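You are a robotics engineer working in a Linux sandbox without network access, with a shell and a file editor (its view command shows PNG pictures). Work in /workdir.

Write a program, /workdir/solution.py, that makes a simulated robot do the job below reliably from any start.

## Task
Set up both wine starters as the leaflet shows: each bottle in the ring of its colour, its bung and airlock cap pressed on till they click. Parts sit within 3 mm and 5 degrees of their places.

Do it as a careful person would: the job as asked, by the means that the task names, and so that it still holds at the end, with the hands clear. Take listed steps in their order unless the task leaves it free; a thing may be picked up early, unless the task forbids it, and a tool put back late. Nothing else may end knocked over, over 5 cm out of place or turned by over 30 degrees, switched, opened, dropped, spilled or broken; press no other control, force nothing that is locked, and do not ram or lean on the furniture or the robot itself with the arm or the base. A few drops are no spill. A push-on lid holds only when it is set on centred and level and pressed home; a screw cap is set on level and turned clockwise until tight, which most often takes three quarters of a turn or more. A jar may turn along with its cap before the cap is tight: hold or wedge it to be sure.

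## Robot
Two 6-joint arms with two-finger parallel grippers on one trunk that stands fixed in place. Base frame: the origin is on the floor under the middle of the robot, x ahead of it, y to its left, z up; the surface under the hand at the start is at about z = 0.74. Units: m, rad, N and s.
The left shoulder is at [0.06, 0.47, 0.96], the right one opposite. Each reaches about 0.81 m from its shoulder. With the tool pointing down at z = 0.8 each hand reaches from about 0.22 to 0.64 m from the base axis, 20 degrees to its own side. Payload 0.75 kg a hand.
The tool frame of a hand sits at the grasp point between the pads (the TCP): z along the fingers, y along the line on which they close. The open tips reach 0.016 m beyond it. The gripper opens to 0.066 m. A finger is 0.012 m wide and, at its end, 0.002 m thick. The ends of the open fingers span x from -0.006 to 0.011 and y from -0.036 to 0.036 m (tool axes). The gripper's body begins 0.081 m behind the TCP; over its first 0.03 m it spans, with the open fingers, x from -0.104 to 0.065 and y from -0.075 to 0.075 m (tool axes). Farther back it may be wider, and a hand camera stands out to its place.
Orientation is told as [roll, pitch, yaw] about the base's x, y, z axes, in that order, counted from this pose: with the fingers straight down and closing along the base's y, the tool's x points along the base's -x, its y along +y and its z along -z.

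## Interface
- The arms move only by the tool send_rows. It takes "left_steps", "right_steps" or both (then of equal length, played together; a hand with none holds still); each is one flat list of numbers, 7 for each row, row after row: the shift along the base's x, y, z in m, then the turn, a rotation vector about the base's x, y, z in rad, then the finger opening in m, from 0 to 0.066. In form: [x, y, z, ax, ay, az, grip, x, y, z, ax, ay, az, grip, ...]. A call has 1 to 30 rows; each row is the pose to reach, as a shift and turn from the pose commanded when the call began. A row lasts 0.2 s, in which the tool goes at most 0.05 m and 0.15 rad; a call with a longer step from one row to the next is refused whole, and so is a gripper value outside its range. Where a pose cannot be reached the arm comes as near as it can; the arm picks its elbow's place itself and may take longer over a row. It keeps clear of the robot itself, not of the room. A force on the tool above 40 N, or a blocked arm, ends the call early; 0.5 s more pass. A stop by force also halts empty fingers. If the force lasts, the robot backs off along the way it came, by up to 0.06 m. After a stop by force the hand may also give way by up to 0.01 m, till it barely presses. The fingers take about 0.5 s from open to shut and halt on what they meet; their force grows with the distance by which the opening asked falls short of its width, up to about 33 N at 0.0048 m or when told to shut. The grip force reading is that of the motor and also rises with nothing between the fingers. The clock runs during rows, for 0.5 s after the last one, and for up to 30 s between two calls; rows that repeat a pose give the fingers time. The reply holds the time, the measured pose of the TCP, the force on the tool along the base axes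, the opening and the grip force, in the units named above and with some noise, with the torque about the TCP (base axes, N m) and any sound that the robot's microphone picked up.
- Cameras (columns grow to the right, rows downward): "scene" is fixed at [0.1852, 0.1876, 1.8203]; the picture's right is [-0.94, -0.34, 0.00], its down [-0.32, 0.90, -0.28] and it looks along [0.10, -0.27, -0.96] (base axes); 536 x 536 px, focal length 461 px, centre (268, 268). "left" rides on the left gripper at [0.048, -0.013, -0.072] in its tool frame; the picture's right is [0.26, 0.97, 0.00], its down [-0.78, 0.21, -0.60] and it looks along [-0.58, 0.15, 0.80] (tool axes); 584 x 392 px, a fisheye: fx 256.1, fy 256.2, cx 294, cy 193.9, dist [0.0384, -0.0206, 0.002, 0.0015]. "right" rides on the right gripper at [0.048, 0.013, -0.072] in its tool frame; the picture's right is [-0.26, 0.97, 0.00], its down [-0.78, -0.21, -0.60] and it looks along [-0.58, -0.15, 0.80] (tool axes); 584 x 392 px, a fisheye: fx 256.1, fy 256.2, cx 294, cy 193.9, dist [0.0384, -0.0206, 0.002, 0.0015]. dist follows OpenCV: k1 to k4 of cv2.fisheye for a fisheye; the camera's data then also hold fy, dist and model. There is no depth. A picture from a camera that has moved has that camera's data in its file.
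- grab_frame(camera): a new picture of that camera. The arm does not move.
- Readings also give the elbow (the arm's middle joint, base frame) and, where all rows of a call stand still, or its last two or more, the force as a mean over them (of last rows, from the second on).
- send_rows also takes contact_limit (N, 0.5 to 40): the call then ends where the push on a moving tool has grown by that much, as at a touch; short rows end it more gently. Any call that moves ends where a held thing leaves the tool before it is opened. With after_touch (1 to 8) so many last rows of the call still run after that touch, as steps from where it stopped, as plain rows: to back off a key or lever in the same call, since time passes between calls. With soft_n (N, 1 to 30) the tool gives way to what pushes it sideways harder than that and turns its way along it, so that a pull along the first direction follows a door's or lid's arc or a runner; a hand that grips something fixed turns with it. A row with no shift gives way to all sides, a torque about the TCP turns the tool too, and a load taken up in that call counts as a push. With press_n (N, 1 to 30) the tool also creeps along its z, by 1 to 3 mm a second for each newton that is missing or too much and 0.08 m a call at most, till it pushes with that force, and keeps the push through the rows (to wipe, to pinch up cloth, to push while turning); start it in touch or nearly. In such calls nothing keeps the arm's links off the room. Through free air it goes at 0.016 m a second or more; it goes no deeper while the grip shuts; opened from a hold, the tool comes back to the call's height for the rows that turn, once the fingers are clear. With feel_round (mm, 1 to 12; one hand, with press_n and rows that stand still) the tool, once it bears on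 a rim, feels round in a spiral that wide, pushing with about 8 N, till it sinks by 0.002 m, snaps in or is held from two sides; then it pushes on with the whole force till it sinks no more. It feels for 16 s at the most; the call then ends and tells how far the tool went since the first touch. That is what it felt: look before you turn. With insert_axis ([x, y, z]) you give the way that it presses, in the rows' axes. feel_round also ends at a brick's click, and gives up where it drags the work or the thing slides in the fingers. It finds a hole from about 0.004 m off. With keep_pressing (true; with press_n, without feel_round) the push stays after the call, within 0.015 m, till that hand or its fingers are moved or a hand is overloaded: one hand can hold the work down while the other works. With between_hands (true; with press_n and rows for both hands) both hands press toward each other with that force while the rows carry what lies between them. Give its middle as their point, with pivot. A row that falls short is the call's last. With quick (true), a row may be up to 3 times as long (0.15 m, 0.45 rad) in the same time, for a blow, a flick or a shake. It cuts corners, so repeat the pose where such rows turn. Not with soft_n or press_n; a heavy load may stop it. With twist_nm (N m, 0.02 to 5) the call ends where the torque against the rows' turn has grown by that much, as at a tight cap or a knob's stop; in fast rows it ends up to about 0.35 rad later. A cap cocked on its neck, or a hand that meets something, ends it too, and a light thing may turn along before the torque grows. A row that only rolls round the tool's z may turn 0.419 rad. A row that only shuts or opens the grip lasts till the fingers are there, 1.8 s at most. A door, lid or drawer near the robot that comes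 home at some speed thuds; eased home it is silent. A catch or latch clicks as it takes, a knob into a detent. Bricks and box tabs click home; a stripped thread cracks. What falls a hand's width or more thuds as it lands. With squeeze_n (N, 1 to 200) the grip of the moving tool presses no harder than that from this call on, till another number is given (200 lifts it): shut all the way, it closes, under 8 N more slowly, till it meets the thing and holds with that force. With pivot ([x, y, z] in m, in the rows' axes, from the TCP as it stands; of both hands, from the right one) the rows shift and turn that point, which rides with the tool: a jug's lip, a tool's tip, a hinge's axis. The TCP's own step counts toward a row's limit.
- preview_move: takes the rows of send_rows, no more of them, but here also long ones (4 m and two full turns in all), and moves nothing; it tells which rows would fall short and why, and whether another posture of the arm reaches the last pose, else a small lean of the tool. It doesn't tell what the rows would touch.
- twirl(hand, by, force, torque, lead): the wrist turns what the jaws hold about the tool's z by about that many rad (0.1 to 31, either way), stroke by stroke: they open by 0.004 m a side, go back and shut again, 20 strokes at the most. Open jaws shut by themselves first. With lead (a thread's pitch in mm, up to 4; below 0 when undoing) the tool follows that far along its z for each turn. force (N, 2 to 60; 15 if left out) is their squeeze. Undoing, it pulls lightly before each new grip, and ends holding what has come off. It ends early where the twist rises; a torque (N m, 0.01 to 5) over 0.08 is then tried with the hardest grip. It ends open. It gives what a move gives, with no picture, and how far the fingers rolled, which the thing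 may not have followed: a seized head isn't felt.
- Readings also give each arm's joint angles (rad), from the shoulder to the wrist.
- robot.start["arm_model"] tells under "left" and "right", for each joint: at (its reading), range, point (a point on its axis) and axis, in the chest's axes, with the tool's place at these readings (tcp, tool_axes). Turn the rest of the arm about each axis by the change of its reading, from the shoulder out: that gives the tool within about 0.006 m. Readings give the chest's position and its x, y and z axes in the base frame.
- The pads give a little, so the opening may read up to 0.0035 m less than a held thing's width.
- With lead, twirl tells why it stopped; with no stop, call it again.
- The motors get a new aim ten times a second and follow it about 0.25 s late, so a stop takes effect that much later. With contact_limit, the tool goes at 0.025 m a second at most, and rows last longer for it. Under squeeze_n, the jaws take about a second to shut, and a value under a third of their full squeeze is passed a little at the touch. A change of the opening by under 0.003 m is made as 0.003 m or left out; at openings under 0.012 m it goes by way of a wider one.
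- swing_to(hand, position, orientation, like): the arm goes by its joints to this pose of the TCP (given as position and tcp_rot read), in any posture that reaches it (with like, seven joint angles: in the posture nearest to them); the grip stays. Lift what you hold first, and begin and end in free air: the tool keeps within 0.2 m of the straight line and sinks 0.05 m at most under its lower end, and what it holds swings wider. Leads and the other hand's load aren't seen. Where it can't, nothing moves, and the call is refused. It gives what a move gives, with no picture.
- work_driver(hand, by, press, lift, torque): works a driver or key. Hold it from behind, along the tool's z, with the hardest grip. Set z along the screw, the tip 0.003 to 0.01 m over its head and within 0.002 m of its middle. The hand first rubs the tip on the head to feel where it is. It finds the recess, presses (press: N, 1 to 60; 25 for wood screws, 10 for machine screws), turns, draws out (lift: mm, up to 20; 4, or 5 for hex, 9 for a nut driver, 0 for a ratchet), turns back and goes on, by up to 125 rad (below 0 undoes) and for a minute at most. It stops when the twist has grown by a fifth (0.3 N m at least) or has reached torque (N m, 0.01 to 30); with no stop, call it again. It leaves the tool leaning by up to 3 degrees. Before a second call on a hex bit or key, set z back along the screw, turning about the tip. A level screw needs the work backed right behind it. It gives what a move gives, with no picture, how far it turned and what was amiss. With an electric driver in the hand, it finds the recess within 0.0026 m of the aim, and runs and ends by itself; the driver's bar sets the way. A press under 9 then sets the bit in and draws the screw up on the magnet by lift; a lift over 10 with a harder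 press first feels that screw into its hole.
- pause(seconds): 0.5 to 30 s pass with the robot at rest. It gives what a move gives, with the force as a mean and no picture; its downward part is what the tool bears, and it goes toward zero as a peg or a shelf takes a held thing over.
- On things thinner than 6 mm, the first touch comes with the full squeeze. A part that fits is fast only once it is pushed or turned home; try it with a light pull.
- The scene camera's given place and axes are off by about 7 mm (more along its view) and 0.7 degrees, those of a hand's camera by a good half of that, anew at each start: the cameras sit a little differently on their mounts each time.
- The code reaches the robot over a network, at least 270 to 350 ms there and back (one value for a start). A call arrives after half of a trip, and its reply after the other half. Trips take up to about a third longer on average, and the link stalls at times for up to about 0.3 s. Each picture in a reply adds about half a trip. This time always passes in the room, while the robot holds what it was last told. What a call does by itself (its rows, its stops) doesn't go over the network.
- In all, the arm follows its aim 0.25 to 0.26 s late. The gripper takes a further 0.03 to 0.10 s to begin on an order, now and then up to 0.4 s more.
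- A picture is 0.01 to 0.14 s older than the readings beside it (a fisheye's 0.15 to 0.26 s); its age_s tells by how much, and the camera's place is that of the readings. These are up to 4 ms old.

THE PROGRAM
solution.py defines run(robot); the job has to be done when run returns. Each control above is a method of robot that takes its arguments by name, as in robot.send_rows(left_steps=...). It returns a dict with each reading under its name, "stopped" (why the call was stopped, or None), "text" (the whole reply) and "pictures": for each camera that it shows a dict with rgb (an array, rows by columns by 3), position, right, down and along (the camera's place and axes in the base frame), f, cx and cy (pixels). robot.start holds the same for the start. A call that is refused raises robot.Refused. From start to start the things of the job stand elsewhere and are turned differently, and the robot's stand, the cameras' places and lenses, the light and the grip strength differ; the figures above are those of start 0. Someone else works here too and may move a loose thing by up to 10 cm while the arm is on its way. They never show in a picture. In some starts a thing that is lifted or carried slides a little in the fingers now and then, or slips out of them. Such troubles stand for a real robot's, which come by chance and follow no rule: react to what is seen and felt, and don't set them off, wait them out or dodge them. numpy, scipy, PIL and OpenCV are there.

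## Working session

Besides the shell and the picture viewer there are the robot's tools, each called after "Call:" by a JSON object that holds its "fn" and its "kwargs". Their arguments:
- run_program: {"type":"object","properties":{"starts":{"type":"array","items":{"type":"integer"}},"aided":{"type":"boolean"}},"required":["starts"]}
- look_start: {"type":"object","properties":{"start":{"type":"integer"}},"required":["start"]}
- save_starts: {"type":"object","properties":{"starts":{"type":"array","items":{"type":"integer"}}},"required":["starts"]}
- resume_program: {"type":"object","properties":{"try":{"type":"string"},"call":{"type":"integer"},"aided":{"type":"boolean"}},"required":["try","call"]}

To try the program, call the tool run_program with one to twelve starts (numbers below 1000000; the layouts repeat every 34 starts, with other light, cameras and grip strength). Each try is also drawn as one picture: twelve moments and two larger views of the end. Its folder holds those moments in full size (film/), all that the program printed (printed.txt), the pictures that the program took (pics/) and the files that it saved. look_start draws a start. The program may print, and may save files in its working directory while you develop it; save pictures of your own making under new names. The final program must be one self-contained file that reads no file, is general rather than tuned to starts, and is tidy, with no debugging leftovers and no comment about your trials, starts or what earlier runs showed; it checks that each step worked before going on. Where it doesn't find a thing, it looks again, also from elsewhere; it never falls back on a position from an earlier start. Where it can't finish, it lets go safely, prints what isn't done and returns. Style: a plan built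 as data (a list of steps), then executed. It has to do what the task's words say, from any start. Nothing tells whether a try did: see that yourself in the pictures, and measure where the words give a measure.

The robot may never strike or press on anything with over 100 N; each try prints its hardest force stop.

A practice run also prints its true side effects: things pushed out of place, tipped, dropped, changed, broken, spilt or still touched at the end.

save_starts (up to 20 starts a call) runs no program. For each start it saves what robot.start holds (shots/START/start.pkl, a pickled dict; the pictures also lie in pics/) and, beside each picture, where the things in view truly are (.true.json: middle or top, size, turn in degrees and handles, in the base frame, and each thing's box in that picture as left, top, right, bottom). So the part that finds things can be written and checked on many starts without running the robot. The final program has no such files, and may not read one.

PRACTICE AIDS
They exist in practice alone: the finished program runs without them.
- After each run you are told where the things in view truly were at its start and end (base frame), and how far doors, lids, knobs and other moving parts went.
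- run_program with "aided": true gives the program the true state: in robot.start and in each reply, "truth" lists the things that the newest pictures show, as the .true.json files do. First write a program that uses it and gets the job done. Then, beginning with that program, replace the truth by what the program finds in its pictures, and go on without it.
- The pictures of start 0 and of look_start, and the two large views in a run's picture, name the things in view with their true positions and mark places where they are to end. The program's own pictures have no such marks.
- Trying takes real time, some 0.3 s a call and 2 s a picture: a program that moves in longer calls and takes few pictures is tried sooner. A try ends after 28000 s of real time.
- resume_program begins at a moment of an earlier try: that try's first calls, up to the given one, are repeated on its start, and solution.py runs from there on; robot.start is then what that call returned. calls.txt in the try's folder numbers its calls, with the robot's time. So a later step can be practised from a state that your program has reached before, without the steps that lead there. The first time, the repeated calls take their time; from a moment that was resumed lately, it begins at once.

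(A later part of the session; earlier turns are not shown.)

Call:
{"fn": "run_program", "kwargs": {"starts": [12], "aided": true}}

```text
start 12: the program ran to its end; ended at 67 s after 55 calls; force stops 0; side effects: none; picture: runs/004_start12/film.png
truly, at the start (base frame, m): bottle board middle [0.536, 0.022, 0.756], turned 12.0 degrees; plum starter bottle middle [0.604, 0.387, 0.819], turned 145.0 degrees; airlock middle [0.733, -0.32, 0.779], turned 3.0 degrees; airlock bell middle [0.455, -0.102, 0.755], turned -23.0 degrees; apple starter bottle middle [0.603, 0.226, 0.819], turned -144.0 degrees; airlock middle [0.477, -0.239, 0.779], turned -111.0 degrees; airlock bell middle [0.323, 0.039, 0.755], turned 95.0 degrees; bored bung middle [0.349, 0.223, 0.754], turned -21.0 degrees; airlock cap middle [0.525, -0.14, 0.746], turned 47.0 degrees; bored bung middle [0.43, 0.228, 0.754], turned -19.0 degrees; airlock cap middle [0.402, -0.311, 0.746], turned -143.0 degrees; drilled block middle [0.585, -0.275, 0.754], turned -90.0 degrees; mould end middle [0.495, 0.99, 0.766], turned -94.0 degrees
truly, at the end (base frame, m): bottle board middle [0.536, 0.022, 0.756], turned 12.0 degrees; plum starter bottle middle [0.604, 0.387, 0.819], turned 145.0 degrees; airlock middle [0.733, -0.32, 0.779], turned 3.0 degrees; airlock bell middle [0.455, -0.102, 0.755], turned -23.0 degrees; apple starter bottle middle [0.603, 0.226, 0.819], turned -144.0 degrees; airlock middle [0.477, -0.239, 0.779], turned -111.0 degrees; airlock bell middle [0.323, 0.039, 0.755], turned 95.0 degrees; bored bung middle [0.349, 0.223, 0.754], turned -21.0 degrees; airlock cap middle [0.525, -0.14, 0.746], turned 47.0 degrees; bored bung middle [0.43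, 0.228, 0.754], turned -19.0 degrees; airlock cap middle [0.402, -0.311, 0.746], turned -143.0 degrees; drilled block middle [0.585, -0.275, 0.754], turned -90.0 degrees; starters leaflet middle [0.831, 0.042, 0.873], turned -82.0 degrees
4.5 100.8] deg [-15.3  21.7  -0.9] None [-6.6, -6.0, -2.8] 24.9
go right [ 0.546 -0.143  0.99 ] err mm [ -2.1  -1.4 -97.8] deg [-0.4  0.6  0. ] None [-5.8, -3.8, -6.5] 26.4
go right [ 0.455 -0.102  0.825] err mm [42.  -1.  61.5] deg [-3.8  4.4 -2.5] None [9.5, 7.7, 5.2] 28.1
go right [ 0.455 -0.102  0.825] err mm [41.5 -1.8 51.1] deg [-4.6  5.3 -2.5] stopped in row 3 (right hand): the arm was blocked; the commanded pose is now the measured one [-10.0, -9.1, -7.9] 30.1
go right [ 0.444 -0.112  0.791] err mm [52.5  8.6 92.8] deg [-24.1  27.2  -2.4] None [6.3, 5.7, 1.4] 31.6
go right [ 0.444 -0.112  0.791] err mm [52.5  8.7 93. ] deg [-24.1  27.2  -2.4] None [6.1, 4.5, 1.0] 32.6
go right [ 0.496 -0.104  0.99 ] err mm [  -0.5   -1.  -101.6] deg [-0.3  0.3 -0. ] None [-0.2, -0.1, -5.7] 34.1
go left [0.35 0.2  1.02] err mm [-0.6  4.3 -0.5] deg [ 1.   0.1 -0.2] None [-5.6, 6.4, -2.6] 38.3
go left [0.604 0.387 0.965] err mm [-3.6 -2.4 -3.2] deg [-0.  -0.1  0.5] None [-18.1, 2.0, -4.3] 41.4
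go left [0.604 0.387 0.965] err mm [ 1.2 -3.  -1. ] deg [0.  0.2 0.1] None [-19.5, 2.1, -4.5] 42.4
go left [0.604 0.387 0.925] err mm [ 2.3  0.8 -2.2] deg [-0.2  0.1 -0.3] None [11.1, -1.8, 2.6] 44.1
go left [0.604 0.387 0.925] err mm [-0.4  1.5 -7.7] deg [-0.   0.7 -0.1] None [20.3, -2.4, 1.7] 45.1
go left [0.572 0.392 0.923] err mm [-0.3  1.8  5.1] deg [ 0.2 -0.1  0.2] None [10.6, -0.9, -2.3] 47.6
go left [0.572 0.392 0.923] err mm [ 0.1 -0.9  5.2] deg [-0.1 -0.9  0.3] None [6.9, 0.7, 1.0] 48.7
go left [0.527 0.399 0.93 ] err mm [ 1.  -2.2 -2. ] deg [ 0.1  0.9 -0.4] None [8.9, -2.7, -4.0] 50.6
go left [0.527 0.399 0.93 ] err mm [-0.2 -0.4  0.5] deg [-0.1 -0.4  0.1] None [10.0, -0.7, -3.9] 51.6
go left [0.527 0.398 0.99 ] err mm [-3.1  0.6 -4.3] deg [0.1 0.4 0.1] None [0.8, 1.1, -5.6] 53.3
go left [0.349 0.223 0.825] err mm [ 1.1  6.1 11.3] deg [-0.8 -0.7  0.4] None [-7.0, 5.2, 0.8] 56.6
go left [0.349 0.223 0.825] err mm [-0.6 -0.7 -0.2] deg [ 0.1 -0.1 -0.4] None [-5.6, 6.4, 0.9] 57.6
go left [0.349 0.223 0.79 ] err mm [ 2.3 -2.6  4.6] deg [-0.3 -0.5 -0.2] None [1.6, -1.1, 3.9] 59.3
go left [0.349 0.223 0.79 ] err mm [-0.5 -1.8 -0.6] deg [-0.4 -0.2  0.1] None [0.7, -0.5, 3.4] 60.3
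go left [0.338 0.233 0.791] err mm [-1.5  2.2 -6.7] deg [0.9 1.2 0.2] None [5.1, -3.2, -6.2] 62.6
go left [0.338 0.233 0.791] err mm [ 1.1  0.2 -1.1] deg [-0.1 -0.1  0.2] None [6.3, -3.2, -6.8] 63.7
go left [0.339 0.233 0.99 ] err mm [-1.1 -0.9 -3.2] deg [ 0.3  0.2 -0.2] None [-0.4, -0.6, -4.7] 66.4
```

```bash
cd /workdir; ls runs/004_start12 runs/004_start12/pics | head -70; head -c 7000 runs/004_start12/printed.txt | cut -c1-700; head -12 runs/004_start12/calls.txt | cut -c1-200
```

```text
runs/004_start12:
calls.txt
film
film.png
log.pkl
pics
printed.txt
solution.py

runs/004_start12/pics:
000_left.json
000_left.png
000_right.json
000_right.png
000_scene.json
000_scene.png
002_left.json
002_left.png
007_right.json
007_right.png
010_right.json
010_right.png
014_right.json
014_right.png
018_right.json
018_right.png
023_right.json
023_right.png
026_right.json
026_right.png
031_right.json
031_right.png
034_right.json
034_right.png
041_left.json
041_left.png
044_left.json
044_left.png
048_left.json
048_left.png
051_left.json
051_left.png
056_left.json
056_left.png
060_left.json
060_left.png
063_left.json
063_left.png
066_scene.json
066_scene.png
dict_keys(['stopped', 'text', 'time_s', 'left_position', 'left_tcp_rot', 'left_force', 'left_torque', 'left_finger_gap', 'left_gripper_force', 'left_joint angles', 'left_elbow', 'right_position', 'right_tcp_rot', 'right_force', 'right_torque', 'right_finger_gap', 'right_gripper_force', 'right_joint angles', 'right_elbow', 'chest position', 'chest axes', 'truth', 'pictures', 'arm_model'])
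[{'name': 'bottle board', 'centre': [0.536, 0.022, 0.756], 'size': [0.27, 0.12, 0.032], 'yaw': 12.0, 'tilt': 0, 'foot_top_z': [0.74, 0.772]}, {'name': 'plum starter bottle', 'centre': [0.604, 0.387, 0.819], 'size': [0.068, 0.068, 0.158], 'yaw': 145.0, 'tilt': 0, 'foot_top_z': [0.74, 0.898]}, {'name': 'airlock', 'centre': [0.733, -0.32, 0.779], 'size': [0.035, 0.035, 0.078], 'yaw': 3.0, 'tilt': 0, 'foot_top_z': [0.74, 0.818]}, {'name': 'airlock bell', 'centre': [0.455, -0.102, 0.755], 'size': [0.022, 0.022, 0.03], 'yaw': -23.0, 'tilt': 0, 'foot_top_z': [0.74, 0.77]}, {'name': 'apple starter bottle', 'centre': [0.603, 0.226, 0.819], 'size': [0.068, 0.068, 0.158], 'yaw': -144.0, 'tilt': 0, 'foo
--- rel ['stopped', 'text', 'time_s', 'left_position', 'left_tcp_rot', 'left_force', 'left_torque', 'left_finger_gap', 'left_gripper_force', 'left_joint angles', 'left_elbow', 'right_position', 'right_tcp_rot', 'right_force', 'right_torque', 'right_finger_gap', 'right_gripper_force', 'right_joint angles', 'right_elbow', "left joints allow a turn about the tool's z of", 'chest position', 'chest axes', 'truth', 'pictures'] []
time_s: 0.9
left_position: [0.3539, 0.681, 1.0597]
left_tcp_rot: [-0.021, 0.028, 0.003]
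left_force: [-4.2, -3.4, -4.4]
left_torque: [0.17, -0.03, 0.03]
left_finger_gap: 0.066
left_gripper_force: 0.0
left_joint angles: [-0.623, 0.03, 0.0, 1.536, 0.0, 1.609, -0.62]
left_elbow: [0.1161, 0.5101, 1.2581]
right_position: [0.3637, -0.2049, 1.0511]
right_tcp_rot: [-0.011, 0.014, 0.004]
right_force: [3.6, 2.7, 3.0]
right_torque: [-0.08, 0.04, -0.04]
right_finger_gap: 0.066
right_gripper_force: 0.1
right_joint angles: [0.717, 0.161, 0.0, 1.396, 0.002, 1.602, 0.712]
right_elbow: [0.1401, -0.3999, 1.247]
left joints allow a turn about the tool's z of: [2.443, -3.665]
chest position: [0.0001, 0.0001, 0.9601]
chest axes: [[1.0, 0.0, 0.0], [0.0, 1.0, 0.0], [0.0, 0.0, 1.0]]
--- pic ['stopped', 'text', 'taken', 'truth', 'pictures'] ['left']
taken
{'stopped': None, 'text': 'left hand would fall short: row 1 (row 1: the arm is stretched; short by 0.22 m and 0.0 rad; no clear posture reaches the last pose from here)', 'left hand would fall short': 'row 1 (row 1: the arm is stretched; short by 0.22 m and 0.0 rad; no clear posture reaches the last pose from here)', 'truth': [{'name': 'bottle board', 'centre': [0.536, 0.022, 0.756], 'size': [0.27, 0.12, 0.032], 'yaw': 12.0, 'tilt': 0, 'foot_top_z': [0.74, 0.772]}, {'name': 'plum starter bottle', 'centre': [0.604, 0.387, 0.819], 'size': [0.068, 0.068, 0.158], 'yaw': 145.0, 'tilt': 0, 'foot_top_z': [0.74, 0.898]}, {'name': 'airlock', 'centre': [0.733, -0.32, 0.779], 'size': [0.035, 0.035, 0.
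go right [ 0.733 -0.32   0.89 ] err mm [-131.    40.4   52.2] deg [ 0.   1.1 -4.7] None [-6.2, -1.9, 0.9] 4.7
go right [ 0.733 -0.32   0.89 ] err mm [-130.2   40.4   50.3] deg [ 0.   0.9 -4.3] None [-4.6, -1.3, 2.6] 5.9
go right [ 0.733 -0.32   0.84 ] err mm [-130.1   40.3   98.1] deg [-0.   1.  -4.2] None [-3.6, -0.6, 2.6] 7.5
go right [ 0.733 -0.32   0.84 ] err mm [-128.    38.5   95.1] deg [-0.   1.  -4.2] None [-4.4, 0.1, 2.0] 8.5
go right [ 0.718 -0.323  0.836] err mm [-9.  -4.5 67.7] deg [-1.7  7.9  0.3] None [24.2, 5.5, 12.8] 11.1
go right [ 0.718 -0.323  0.836] err mm [-8.5 -5.  68.6] deg [-1.6  7.7  0.3] None [24.7, 6.8, 12.0] 12.5
go right [ 0.705 -0.326  0.838] err mm [ 8.6 -1.4 68.2] deg [-4.6 21.   0.2] stopped in row 4 (right hand): the arm was blocked; the commanded pose is now the measured one [3.7, 0.7, 0.4] 15.1
go right [ 0.705 -0.326  0.838] err mm [ 8.6 -1.4 68.2] deg [-4.6 21.   0.2] None [2.1, 1.0, 0.7] 16.1
go right [ 0.714 -0.328  0.99 ] err mm [ -2.2  -0.6 -77. ] deg [-0.1  0.6  0. ] None [-10.8, -2.8, -8.5] 17.6
go right [ 0.525 -0.14   0.815] err mm [20.2 -3.1 68.7] deg [-1.   1.3 -0.8] None [-5.1, -3.3, -0.8] 20.4
go right [ 0.525 -0.14   0.815] err mm [20.5 -3.1 68.3] deg [-0.9  1.2 -0.9] stopped in row 3 (right hand)
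1 0.9 s send_rows
2 1.2 s grab_frame
3 1.7 s preview_move
4 4.7 s send_rows
5 5.9 s send_rows
6 6.3 s grab_frame
7 7.5 s send_rows
8 8.5 s send_rows
9 8.8 s grab_frame
10 11.1 s send_rows
11 12.5 s send_rows
12 12.8 s grab_frame
```

```bash
cd /workdir; python3 - <<'E'
import pickle
L=pickle.load(open('runs/004_start12/log.pkl','rb'))
for i,(t,r) in enumerate(L[:36]):
    if t=='rel':
        ex={k:v for k,v in r.items() if not k.startswith(('left_','right_','chest','truth','pictures','text','time_s'))}
        print(i,r['right_position'],r['right_joint angles'],r['right_elbow'],str(ex)[:330])
E
```

```text
1 [0.3637, -0.2049, 1.0511] [0.717, 0.161, 0.0, 1.396, 0.002, 1.602, 0.712] [0.1401, -0.3999, 1.247] {'stopped': None, "left joints allow a turn about the tool's z of": [2.443, -3.665]}
3 [0.602, -0.2796, 0.9422] [0.335, 1.047, 0.0, 0.243, 0.007, 1.869, 0.199] [0.3329, -0.3748, 1.0591] {'stopped': None, 'right hand out of reach, approached as far as the arm can': 'row 10 (row 10: the arm is stretched; short by 0.026 m and 0.017 rad)', "right joints allow a turn about the tool's z of": [2.793, -3.142]}
4 [0.6028, -0.2796, 0.9403] [0.335, 1.061, 0.0, 0.222, 0.007, 1.876, 0.192] [0.3351, -0.374, 1.0548] {'stopped': None, 'right hand out of reach, approached as far as the arm can': 'row 1 (row 1: the arm is stretched; short by 0.027 m and 0.017 rad)', "right joints allow a turn about the tool's z of": [2.793, -3.142]}
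6 [0.6029, -0.2797, 0.9381] [0.335, 1.065, 0.0, 0.22, 0.007, 1.874, 0.188] [0.3348, -0.3739, 1.053] {'stopped': None, 'right hand out of reach, approached as far as the arm can': 'row 1 (row 1: the arm is stretched; short by 0.026 m and 0.017 rad)', "right joints allow a turn about the tool's z of": [2.793, -3.142]}
7 [0.605, -0.2815, 0.9351] [0.33, 1.073, 0.0, 0.215, 0.007, 1.871, 0.187] [0.336, -0.3751, 1.0511] {'stopped': None, 'right hand out of reach, approached as far as the arm can': 'row 1 (row 1: the arm is stretched; short by 0.023 m and 0.017 rad)', "right joints allow a turn about the tool's z of": [2.793, -3.142]}
9 [0.7094, -0.3278, 0.9037] [0.215, 1.234, 0.0, 0.044, 0.005, 1.482, -0.01] [0.3561, -0.4061, 1.0027] {'stopped': None, "right joints allow a turn about the tool's z of": [2.967, -2.967]}
10 [0.7099, -0.3283, 0.9046] [0.213, 1.234, 0.0, 0.044, 0.005, 1.478, -0.01] [0.3561, -0.4061, 1.0027] {'stopped': None, "right joints allow a turn about the tool's z of": [2.967, -2.967]}
12 [0.714, -0.3276, 0.9065] [0.213, 1.234, 0.0, 0.044, 0.005, 1.454, -0.009] [0.3561, -0.4061, 1.0027] {'stopped': 'stopped in row 4 (right hand): the arm was blocked; the commanded pose is now the measured one', "right joints allow a turn about the tool's z of": [2.967, -2.967], 'stops so far': 1, 'stopped in row 4 (right hand)': 'the arm was blocked; the commanded pose is now the measured one'}
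13 [0.714, -0.3276, 0.9065] [0.213, 1.234, 0.0, 0.045, 0.005, 1.454, -0.009] [0.3561, -0.4061, 1.0027] {'stopped': None, 'right hand out of reach, approached as far as the arm can': 'row 1 (row 1: joint 2, 3 at its end (1 is at the shoulder); short by 0.017 m and 0.087 rad)', "right joints allow a turn about the tool's z of": [2.967, -2.967], 'stops so far': 1}
15 [0.7118, -0.3282, 0.913] [0.213, 1.19, 0.0, 0.108, 0.005, 1.445, -0.009] [0.3538, -0.4068, 1.016] {'stopped': None, 'right hand out of reach, approached as far as the arm can': 'row 1 (row 1: the arm is stretched; short by 0.01 m and 0.0 rad)', "right joints allow a turn about the tool's z of": [2.967, -2.967], 'stops so far': 1}
16 [0.5452, -0.1431, 0.8837] [0.593, 1.257, 0.0, 0.021, -0.002, 1.894, -0.01] [0.312, -0.3001, 0.9959] {'stopped': None, "right joints allow a turn about the tool's z of": [2.967, -2.967], 'stops so far': 1}
17 [0.5455, -0.1431, 0.8833] [0.593, 1.257, 0.0, 0.021, -0.002, 1.892, -0.01] [0.312, -0.3001, 0.9959] {'stopped': 'stopped in row 3 (right hand): the arm was blocked; the commanded pose is now the measured one', "right joints allow a turn about the tool's z of": [0.0, 0.0], 'stops so far': 2, 'stopped in row 3 (right hand)': 'the arm was blocked; the commanded pose is now the measured one'}
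19 [0.5454, -0.1431, 0.8832] [0.593, 1.257, 0.0, 0.021, -0.002, 1.892, -0.01] [0.312, -0.3001, 0.9959] {'stopped': None, 'right hand out of reach, approached as far as the arm can': 'row 1 (row 1: joint 2, 3 at its end (1 is at the shoulder); short by 0.027 m and 0.122 rad)', "right joints allow a turn about the tool's z of": [0.0, 0.0], 'stops so far': 2}
20 [0.5456, -0.1428, 0.883] [0.593, 1.257, 0.0, 0.023, -0.002, 1.892, -0.01] [0.312, -0.3001, 0.9959] {'stopped': None, 'right hand out of reach, approached as far as the arm can': 'row 1 (row 1: joint 2, 3 at its end (1 is at the shoulder); short by 0.026 m and 0.122 rad)', "right joints allow a turn about the tool's z of": [0.0, 0.0], 'stops so far': 2}
22 [0.5435, -0.1442, 0.8922] [0.593, 1.185, 0.0, 0.136, -0.002, 1.861, -0.01] [0.309, -0.302, 1.0179] {'stopped': None, 'right hand out of reach, approached as far as the arm can': 'row 1 (row 1: the arm is stretched; short by 0.01 m and 0.0 rad)', "right joints allow a turn about the tool's z of": [2.967, -2.967], 'stops so far': 2}
23 [0.497, -0.103, 0.8865] [0.698, 1.244, 0.0, 0.04, 0.0, 1.96, -0.009] [0.2918, -0.275, 1.0] {'stopped': None, "right joints allow a turn about the tool's z of": [2.967, -2.967], 'stops so far': 2}
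24 [0.4965, -0.1038, 0.8761] [0.698, 1.241, 0.0, 0.082, 0.0, 1.941, -0.009] [0.2918, -0.2751, 1.001] {'stopped': 'stopped in row 3 (right hand): the arm was blocked; the commanded pose is now the measured one', "right joints allow a turn about the tool's z of": [2.967, -2.967], 'stops so far': 3, 'stopped in row 3 (right hand)': 'the arm was blocked; the commanded pose is now the measured one'}
26 [0.4965, -0.1036, 0.8838] [0.698, 1.237, 0.0, 0.061, 0.002, 1.953, -0.009] [0.2919, -0.275, 1.0021] {'stopped': None, 'right hand out of reach, approached as far as the arm can': 'row 1 (row 1: joint 2, 3 at its end (1 is at the shoulder); short by 0.017 m and 0.105 rad)', "right joints allow a turn about the tool's z of": [2.967, -2.967], 'stops so far': 3}
27 [0.4965, -0.1035, 0.884] [0.698, 1.237, 0.0, 0.061, 0.002, 1.953, -0.009] [0.2919, -0.275, 1.0021] {'stopped': None, 'right hand out of reach, approached as far as the arm can': 'row 1 (row 1: joint 2, 3 at its end (1 is at the shoulder); short by 0.018 m and 0.105 rad)', "right joints allow a turn about the tool's z of": [2.967, -2.967], 'stops so far': 3}
29 [0.496, -0.1045, 0.8884] [0.698, 1.166, 0.0, 0.194, 0.002, 1.902, -0.01] [0.2889, -0.2779, 1.0238] {'stopped': None, 'right hand out of reach, approached as far as the arm can': 'row 1 (row 1: the arm is stretched; short by 0.014 m and 0.0 rad)', "right joints allow a turn about the tool's z of": [2.967, -2.967], 'stops so far': 3}
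30 [0.4959, -0.1047, 0.8889] [0.698, 1.162, 0.0, 0.197, 0.002, 1.901, -0.01] [0.2889, -0.2779, 1.0238] {'stopped': None, "left joints allow a turn about the tool's z of": [3.316, -2.793], 'stops so far': 3}
31 [0.4958, -0.1047, 0.8898] [0.698, 1.161, 0.0, 0.197, 0.002, 1.901, -0.01] [0.289, -0.2782, 1.025] {'stopped': None, "left joints allow a turn about the tool's z of": [2.967, -2.967], 'stops so far': 3}
32 [0.4958, -0.1047, 0.89] [0.698, 1.161, 0.0, 0.197, 0.002, 1.901, -0.01] [0.289, -0.2782, 1.025] {'stopped': None, "left joints allow a turn about the tool's z of": [2.967, -2.967], 'stops so far': 3}
34 [0.496, -0.1046, 0.8905] [0.698, 1.161, 0.0, 0.197, 0.002, 1.901, -0.01] [0.289, -0.2782, 1.025] {'stopped': None, "left joints allow a turn about the tool's z of": [2.967, -2.967], 'stops so far': 3}
35 [0.496, -0.1046, 0.8908] [0.698, 1.159, 0.0, 0.197, 0.002, 1.901, -0.01] [0.289, -0.2782, 1.025] {'stopped': None, "left joints allow a turn about the tool's z of": [2.967, -2.967], 'stops so far': 3}
```

View /workdir/runs/004_start12/film.png

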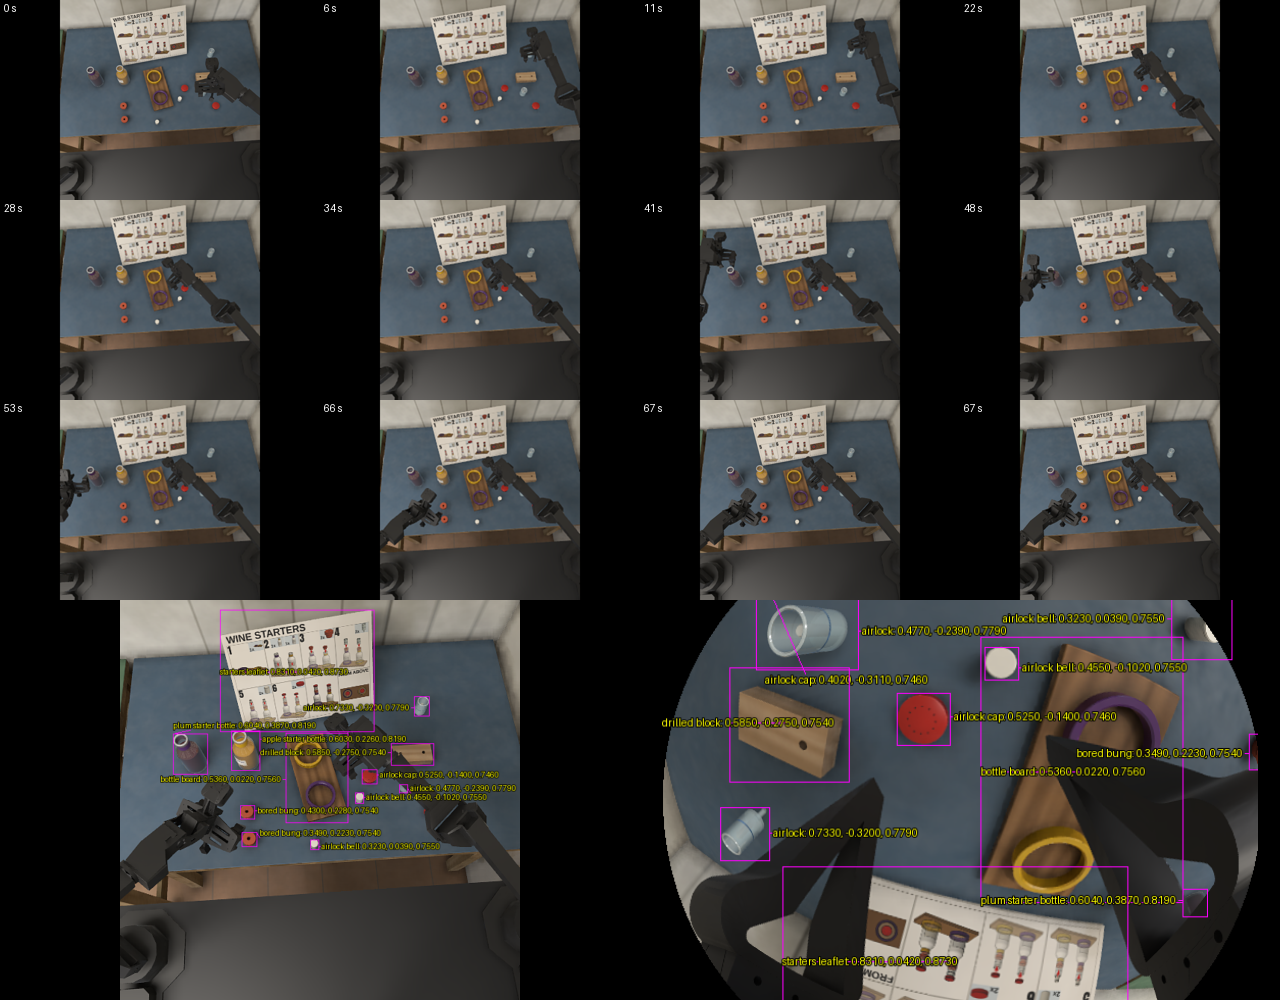

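```bash
cd /workdir; cat > dev/mont.py <<'E'
import sys,cv2,numpy as np
def mont(files,out,cols=3,scale=1.0):
    ims=[]
    for f in files:
        im=cv2.imread(f) if isinstance(f,str) else f
        if isinstance(f,str): cv2.putText(im,f.split('/')[-1][:-4],(4,14),0,.5,(0,255,255),1)
        if scale!=1: im=cv2.resize(im,None,fx=scale,fy=scale,interpolation=cv2.INTER_CUBIC if scale>1 else cv2.INTER_AREA)
        ims.append(im)
    H=max(i.shape[0] for i in ims);W=max(i.shape[1] for i in ims)
    ims=[cv2.copyMakeBorder(i,0,H-i.shape[0],0,W-i.shape[1],0) for i in ims]
    while len(ims)%cols: ims.append(np.zeros_like(ims[0]))
    cv2.imwrite(out,np.vstack([np.hstack(ims[j:j+cols]) for j in range(0,len(ims),cols)]))
if __name__=='__main__': mont(sys.argv[4:],sys.argv[1],int(sys.argv[2]),float(sys.argv[3]))
E
P=runs/004_start12/pics; python3 dev/mont.py v/m.png 3 1 $P/04[148]_left.png $P/05[16]_left.png $P/06[03]_left.png $P/014_right.png $P/023_right.png
```

```text
(no output)
```

View /workdir/v/m.png

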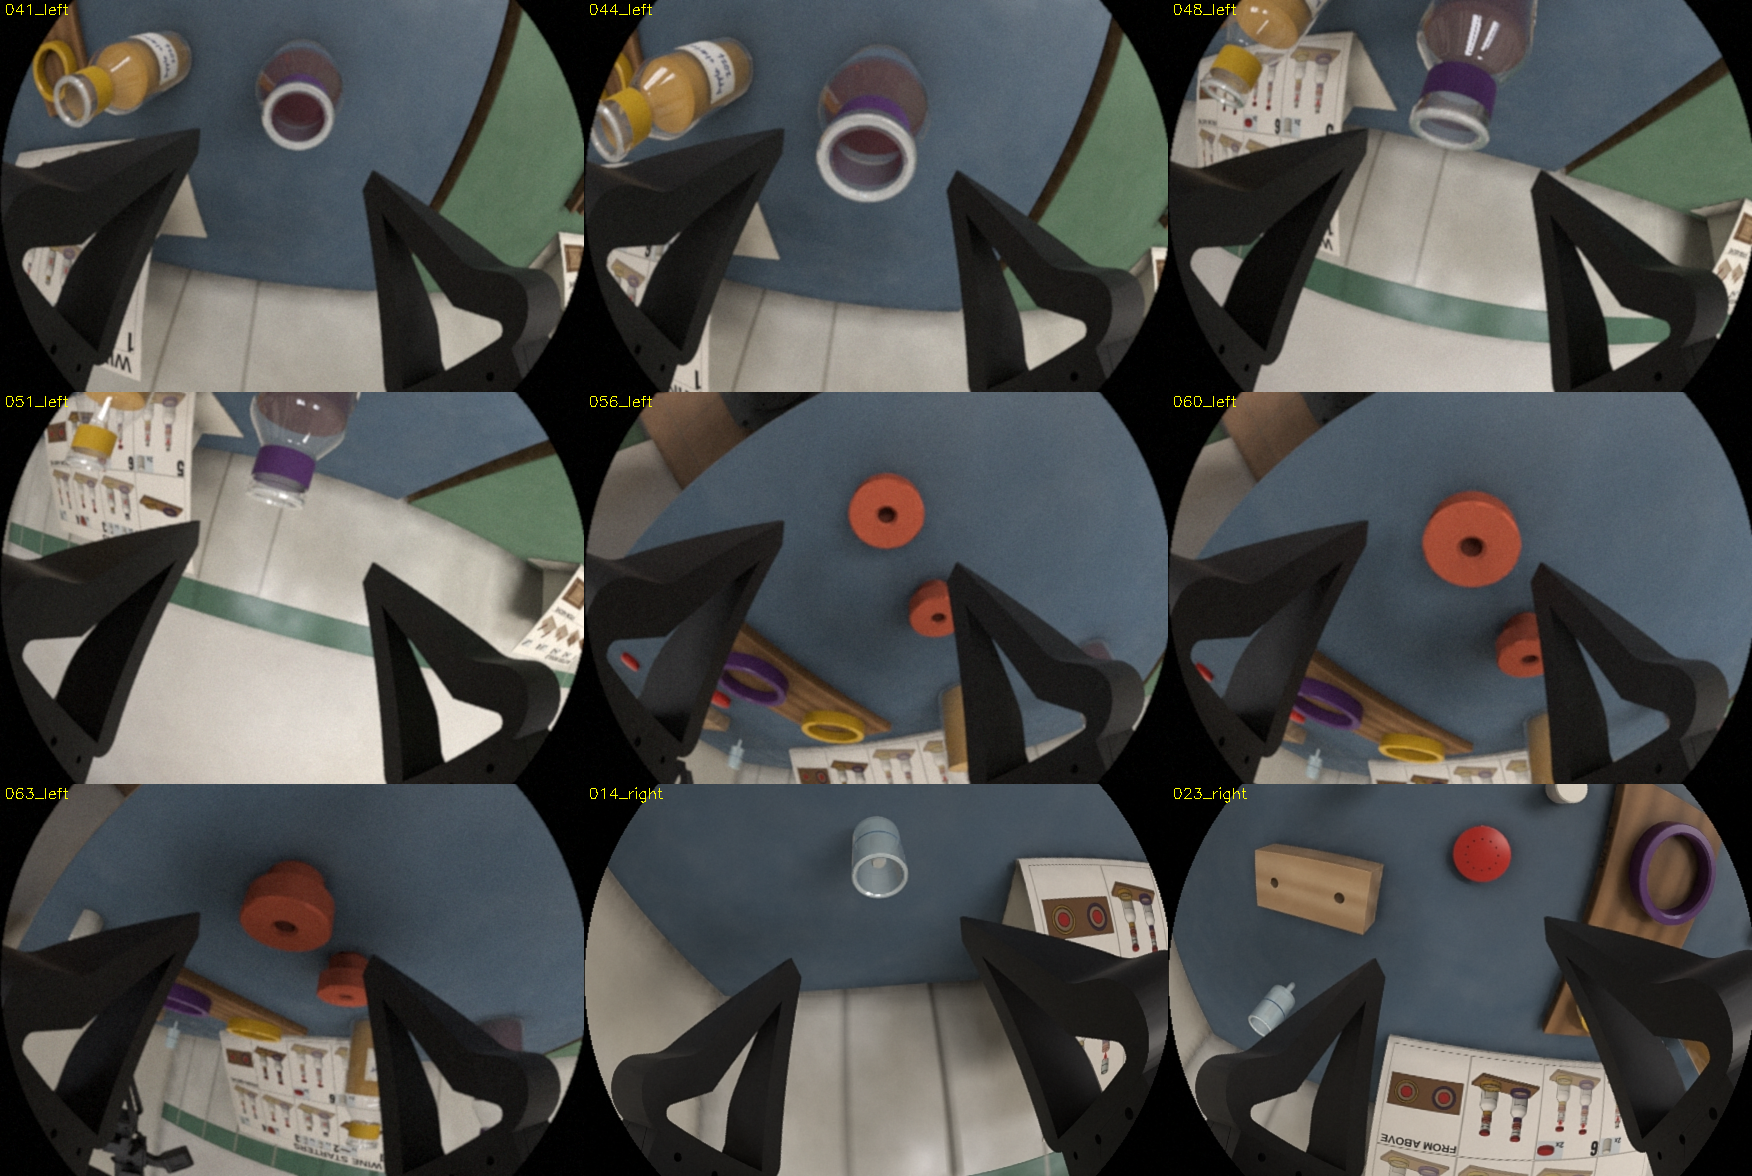

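```bash
cd /workdir; cat > dev/kin0.py <<'E'
import numpy as np, pickle, time
from scipy.spatial.transform import Rotation as Rot
R0=np.diag([-1.,1,-1])
def rot_of(rpy): return Rot.from_euler('xyz',rpy).as_matrix()@R0
def rpy_of(R): return Rot.from_matrix(R@R0).as_euler('xyz')
def tool(yaw,pitch): return Rot.from_euler('xyz',[0,-pitch,yaw]).as_matrix()@R0
SH={'left':np.array([.06,.47,.96]),'right':np.array([.06,-.47,.96])}
SG={'left':np.array([-1,1,1,-1,1,-1.]),'right':np.ones(6)}
L1=np.hypot(.3,.06);A1=np.arctan2(.06,.3);L2=.3;L3=.1997
def Rz(a): c,s=np.cos(a),np.sin(a); return np.array([[c,-s,0],[s,c,0],[0,0,1]])
def Ry(a): c,s=np.cos(a),np.sin(a); return np.array([[c,0,s],[0,1,0],[-s,0,c]])
def fk(h,q):
    q=np.array(q)*SG[h]
    A=Rz(q[0]); E=SH[h]+A@Ry(q[1]+A1)@[0,0,L1]; F=A@Ry(q[1]+q[2]); W=E+F[:,2]*L2
    R=F@Rz(q[3])@Ry(q[4])@Rz(q[5])
    return W+R[:,2]*L3,R
def ik(h,p,R):
    W=np.array(p)-R[:,2]*L3-SH[h]; r=np.hypot(W[0],W[1]); d=np.linalg.norm(W)
    c=(d*d-L1*L1-L2*L2)/(2*L1*L2)
    if abs(c)>1: return None
    b=np.arccos(c); q1=np.arctan2(W[1],W[0])
    q2=np.arctan2(r,W[2])-np.arctan2(L2*np.sin(b),L1+L2*np.cos(b))-A1; q3=b+A1
    M=(Rz(q1)@Ry(q2+q3)).T@R
    q5=np.arccos(np.clip(M[2,2],-1,1)); q4=np.arctan2(M[1,2],M[0,2]); q6=np.arctan2(M[2,1],-M[2,0])
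    if abs(q4)>np.pi/2: q4-=np.sign(q4)*np.pi;q6-=np.sign(q6)*np.pi;q5=-q5
    return np.array([q1,q2,q3,q4,q5,q6])*SG[h]
def q_of(rep,h): return np.delete(np.array(rep[h+'_joint angles']),2)
class B:
    def __init__(s,robot):
        s.r=robot; s.last=dict(robot.start); s.grip={'left':.066,'right':.066}; s.log=[]; s.cmd={h:s.pose(h) for h in SH}
    def note(s,tag,rep,show=False):
        s.last.update({k:v for k,v in rep.items() if v is not None})
        rep=dict(rep);rep['cmd']=dict(s.cmd);rep['state']={k:v for k,v in s.last.items() if k.startswith(('left_','right_'))}
        s.log.append((tag,rep))
        if show: print('---',tag,{k:v for k,v in rep.items() if not k.startswith(('left_','right_','chest','truth','pictures','text','cmd','state'))})
        return rep
    def pose(s,h): return np.array(s.last[h+'_position']),rot_of(s.last[h+'_tcp_rot'])
    def rel(s,h,d,rv=(0,0,0),grip=None,step=.03,show=False,hold=0,tag='rel',**kw):
        d=np.array(d,float);rv=np.array(rv,float)
        if grip is not None: s.grip[h]=grip
        n=int(max(1,np.ceil(np.linalg.norm(d)/step),np.ceil(np.linalg.norm(rv)/.12)))
        rows=[]
        for i in list(range(1,n+1))+[n]*hold: rows+=list(d*i/n)+list(rv*i/n)+[s.grip[h]]
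        rep=s.r.send_rows(**{h+'_steps':[float(x) for x in rows]},**kw)
        p,R=s.cmd[h]; s.cmd[h]=(p+d,Rot.from_rotvec(rv).as_matrix()@R)
        if rep['stopped'] or 'press_n' in kw: s.cmd[h]=(np.array(rep[h+'_position']),rot_of(rep[h+'_tcp_rot']))
        return s.note(tag,rep,show or bool(rep['stopped']))
    def go(s,h,p,R,**kw):
        p0,Ra=s.cmd[h]; q=ik(h,p,R)
        if q is None or q[2]<.4 or q[1]>1.18: print('unreachable',h,p,q); return None
        return s.rel(h,np.array(p)-p0,Rot.from_matrix(R@Ra.T).as_rotvec(),**kw)
    def fine(s,h,p,R,n=2):
        if s.go(h,p,R) is None: return False
        for i in range(n):
            p1,R1=s.pose(h); s.rel(h,p-p1,Rot.from_matrix(R@R1.T).as_rotvec())
        return True
    def swing(s,h,p,R):
        q=ik(h,p,R)
        rep=s.r.swing_to(hand=h,position=[float(x) for x in p],orientation=[float(x) for x in rpy_of(R)],like=[float(x) for x in np.insert(q,2,0)])
        s.cmd[h]=(np.array(p,float),R)
        return s.note('swing',rep)
    def pic(s,c,tag='pic',show=False):
        return s.note('pic:'+tag,s.r.grab_frame(camera=c),show)
    def pause(s,t,tag='pause'): return s.note(tag,s.r.pause(seconds=t))
    def save(s): pickle.dump([('start',dict(s.r.start))]+s.log,open('log.pkl','wb'))
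def heading(h,c): return np.arctan2(c[1]-SH[h][1],c[0]-SH[h][0])
E
python3 - <<'E'
import sys; sys.path.insert(0,'/workdir/dev')
from kin0 import *
np.set_printoptions(precision=4,suppress=True,linewidth=200)
L=pickle.load(open('/workdir/runs/004_start12/log.pkl','rb'))
for t,r in L[::6]:
    if 'left_position' in r:
        for h in SH:
            q=q_of(r,h);p,R=fk(h,q)
            qq=ik(h,r[h+'_position'],rot_of(r[h+'_tcp_rot']))
            print(h,(p-r[h+'_position'])*1e3,rpy_of(R)-r[h+'_tcp_rot'],None if qq is None else qq-q)
import json
for t in json.load(open('/workdir/shots/24/pics/000_scene.true.json'))['things']: print(t['name'],t['centre'])
E
cat dev/kin0.py - > solution.py <<'E'
def run(robot):
    b=B(robot); T=robot.start['truth']; rng=np.random.default_rng(0)
    try:
        b.swing('left',[.3,.45,1.06],tool(0,0))
        for h,p,pitch in [('right',[.35,-.35,1.0],0),('right',[.5,-.15,1.0],35),('right',[.48,-.05,1.0],45)]:
            R=tool(heading(h,p),np.radians(pitch))
            b.swing(h,p,R); b.pause(1.); b.pause(3.)
            for ax in range(3):
                e=np.eye(3)[ax]
                for s in [1]*5+[-1]*10+[1]*5: b.rel(h,e*s*.002,tag='step')
            b.pause(2.)
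            for k in range(12): b.go(h,np.array(p)+rng.uniform(-.01,.01,3),R,tag='rand',hold=2)
            b.pause(2.)
    finally: b.save()
E
```

```text
left [ 0.2277  0.0464 -0.0085] [-0.0005  0.0001 -0.0012] [-0.0001 -0.001   0.0011 -0.0003 -0.0006  0.0011]
right [ 0.2206  0.4309 -0.2132] [-0.0005  0.0015  0.0009] [-0.0001 -0.0026  0.0028 -0.0006 -0.0016  0.0008]
left [0.2869 0.1016 0.209 ] [ 0.0002  0.0004 -0.0012] [-0.0004 -0.0011  0.0021  0.0004 -0.0012  0.0008]
right [ 0.5102  0.2852 -0.3249] [0.0003 0.0013 0.0031] [ 0.     -0.0386  0.076  -0.0006 -0.0387  0.0026]
left [ 0.0869 -0.1984 -0.191 ] [-0.0008  0.0024 -0.0002] [-0.001  -0.0015  0.0011  0.0007 -0.0021 -0.0007]
right [ 0.3876  0.1461 -0.5794] [-0.0007  0.0004  0.0002] [-0.0003 -0.1601  0.3212  0.0009 -0.1615 -0.0012]
left [ 0.0782  0.5586 -0.1032] [-0.      0.0019 -0.0002] [ 0.0005 -0.0024  0.0025  0.0011 -0.0017  0.0007]
right [-0.0237 -0.0509 -0.3367] [0.0001 0.0004 0.0001] [ 0.0001 -0.1138  0.2287 -0.0001 -0.1153  0.0001]
left [ 0.1117 -0.2099 -0.5916] [0.0006 0.0001 0.0009] [-0.0005 -0.0011 -0.0005  0.0006  0.0014 -0.0014]
right [-0.3411  0.5728  0.0591] [ 0.0012 -0.0006  0.0017] [-0.0008 -0.0028  0.0059 -0.0011 -0.0025  0.0006]
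left [ 0.5543 -0.1832  0.1358] [ 0.002   0.0014 -0.0008] [-0.0004 -0.0015  0.0035  0.0029 -0.0034 -0.0018]
right [ 0.4085 -0.3165 -0.535 ] [-0.0009  0.0004 -0.0003] [ 0.0006 -0.0153  0.029   0.001  -0.0141  0.0006]
bottle board [0.444, 0.017, 0.756]
plum starter bottle [0.411, 0.42, 0.819]
airlock [0.565, -0.121, 0.779]
airlock bell [0.378, -0.392, 0.755]
apple starter bottle [0.487, 0.215, 0.819]
airlock [0.395, -0.191, 0.779]
airlock bell [0.313, -0.063, 0.755]
bored bung [0.348, 0.258, 0.754]
airlock cap [0.272, -0.142, 0.746]
bored bung [0.311, 0.068, 0.754]
airlock cap [0.318, -0.295, 0.746]
drilled block [0.485, -0.275, 0.754]
starters leaflet [0.738, -0.081, 0.873]
```

Call:
{"fn": "run_program", "kwargs": {"starts": [24], "aided": true}}

```text
start 24: the program ran to its end; ended at 299 s after 232 calls; force stops 0; side effects: none; picture: runs/005_start24/film.png
truly, at the start (base frame, m): bottle board middle [0.444, 0.017, 0.756], turned -92.0 degrees; plum starter bottle middle [0.411, 0.42, 0.819], turned -127.0 degrees; airlock middle [0.565, -0.121, 0.779], turned 96.0 degrees; airlock bell middle [0.378, -0.392, 0.755], turned -121.0 degrees; apple starter bottle middle [0.487, 0.215, 0.819], turned -155.0 degrees; airlock middle [0.395, -0.191, 0.779], turned 112.0 degrees; airlock bell middle [0.313, -0.063, 0.755], turned 135.0 degrees; bored bung middle [0.348, 0.258, 0.754], turned 0.0 degrees; airlock cap middle [0.272, -0.142, 0.746], turned -175.0 degrees; bored bung middle [0.311, 0.068, 0.754], turned 100.0 degrees; airlock cap middle [0.318, -0.295, 0.746], turned -114.0 degrees; drilled block middle [0.485, -0.275, 0.754], turned -90.0 degrees; starters leaflet middle [0.738, -0.081, 0.873], turned -99.0 degrees
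truly, at the end (base frame, m): bottle board middle [0.444, 0.017, 0.756], turned -92.0 degrees; plum starter bottle middle [0.411, 0.42, 0.819], turned -127.0 degrees; airlock middle [0.565, -0.121, 0.779], turned 96.0 degrees; apple starter bottle middle [0.487, 0.215, 0.819], turned -155.0 degrees; airlock middle [0.395, -0.191, 0.779], turned 112.0 degrees; airlock bell middle [0.313, -0.063, 0.755], turned 135.0 degrees; bored bung middle [0.348, 0.258, 0.754], turned 0.0 degrees; airlock cap middle [0.272, -0.142, 0.746], turned -175.0 degrees; bored bung middle [0.311, 0.068, 0.754], turned 100.0 degrees; airlock cap middle [0.318, -0.295, 0.746], turned -114.0 degrees; starters leaflet middle [0.738, -0.081, 0.873], turned -99.0 degrees; drilled block middle [0.485, -0.275, 0.754], turned -90.0 degrees
```

```bash
cd /workdir; cat > dev/an1.py <<'E'
import sys; sys.path.insert(0,'/workdir/dev')
from kin0 import *
import cv2
np.set_printoptions(precision=1,suppress=True,linewidth=200)
L=pickle.load(open(sys.argv[1]+'/log.pkl','rb'))
h='right';rows=[]
for t,r in L[2:]:
    p,R=r['cmd'][h]; pm=np.array(r[h+'_position']);Rm=rot_of(r[h+'_tcp_rot'])
    rows.append(np.r_[p*1e3,pm*1e3,ik(h,p,R)*1e3,q_of(r,h)*1e3,r[h+'_force']])
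    if t in('swing','pause'): print(t,r['time_s'],(pm-p)*1e3,(q_of(r,h)-ik(h,p,R))*1e3,r[h+'_force'])
A=np.array(rows); n=len(A)//3
W=600;H=130
im=np.full((H*10,W*3,3),255,np.uint8)
def plot(k,j,ys,lab):
    lo=min(y.min() for y in ys);hi=max(y.max() for y in ys)+1e-6
    for y,c in zip(ys,[(255,0,0),(0,0,255),(0,150,0)]):
        P=np.c_[k*W+10+np.arange(len(y))*(W-20)/len(y),j*H+H-5-(y-lo)/(hi-lo)*(H-10)].astype(np.int32)
        cv2.polylines(im,[P],False,c,1)
    cv2.putText(im,f'{lab} range {hi-lo:.1f}',(k*W+5,j*H+12),0,.45,(0,0,0),1)
for k in range(3):
    a=A[k*n:(k+1)*n]
    for j in range(3): plot(k,j,[a[:,j],a[:,3+j]],'xyz'[j])
    for j in range(6): plot(k,3+j,[a[:,6+j],a[:,12+j]],f'q{j+1}')
    plot(k,9,[a[:,18],a[:,19],a[:,20]],'F')
cv2.imwrite('v/m.png',im)
E
python3 dev/an1.py runs/005_start24
```

```text
swing 3.5 [-0.2  1.5 -6.6] [ 5.7 23.4 -3.4  0.   3.4  5. ] [8.6, 5.0, 1.7]
pause 5.5 [-0.7  1.2 -6.8] [ 3.7 22.4 -1.4  0.   3.4  3. ] [8.3, 4.4, 1.6]
pause 9.5 [-0.9  0.8 -7.1] [ 3.7 22.4  0.6  0.   3.4  3. ] [6.8, 3.4, 0.6]
pause 79.7 [-2.5 -1.8 -7.5] [-1.3 16.4  7.6 -2.   5.4 -3. ] [-1.9, -2.4, -3.8]
pause 100.8 [-1.7 -0.6 -9.1] [ 0.5 20.8  7.6 -2.  -0.  -3.1] [0.2, -0.8, -2.4]
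swing 102.6 [ -3.5  -5.1 -12.2] [-3.8  6.5 19.5 -2.   7.3  2. ] [-8.1, -7.2, -1.1]
pause 104.6 [ -3.   -4.5 -11.8] [-3.8  8.5 16.5 -2.   7.3  2. ] [-8.7, -7.7, -1.2]
pause 108.5 [ -2.7  -4.  -11.4] [-1.8  9.5 14.5 -2.   5.3  2. ] [-6.2, -5.1, 0.1]
pause 179.4 [ -2.4  -3.7 -17.5] [-1.8 18.5 19.5  0.  -1.7 -2. ] [-4.0, -4.0, -3.9]
pause 200.4 [ -3.4   2.  -22. ] [ 8.4 35.7  6.4 -3.6  7.1  7.2] [0.6, 1.1, -4.9]
swing 201.8 [ -4.2  -3.9 -14.5] [ 1.6  9.5 18.7 -2.   7.6  7. ] [-8.2, -8.8, -1.8]
pause 203.8 [ -3.2  -2.9 -13.5] [ 1.6 10.5 15.7 -3.   5.6  7. ] [-7.8, -7.0, -1.1]
pause 207.8 [ -2.8  -2.6 -13. ] [ 1.6 10.5 13.7 -3.   5.6  7. ] [-6.7, -7.1, -1.1]
pause 278.3 [ -1.   -4.1 -18.9] [-1.4 19.5 15.7 -5.   3.6  7. ] [-3.6, -4.0, -2.8]
pause 299.3 [  0.9   0.8 -22. ] [ 1.6 37.7 -2.3 -4.1  3.5  8.6] [8.9, 9.6, -1.4]
```

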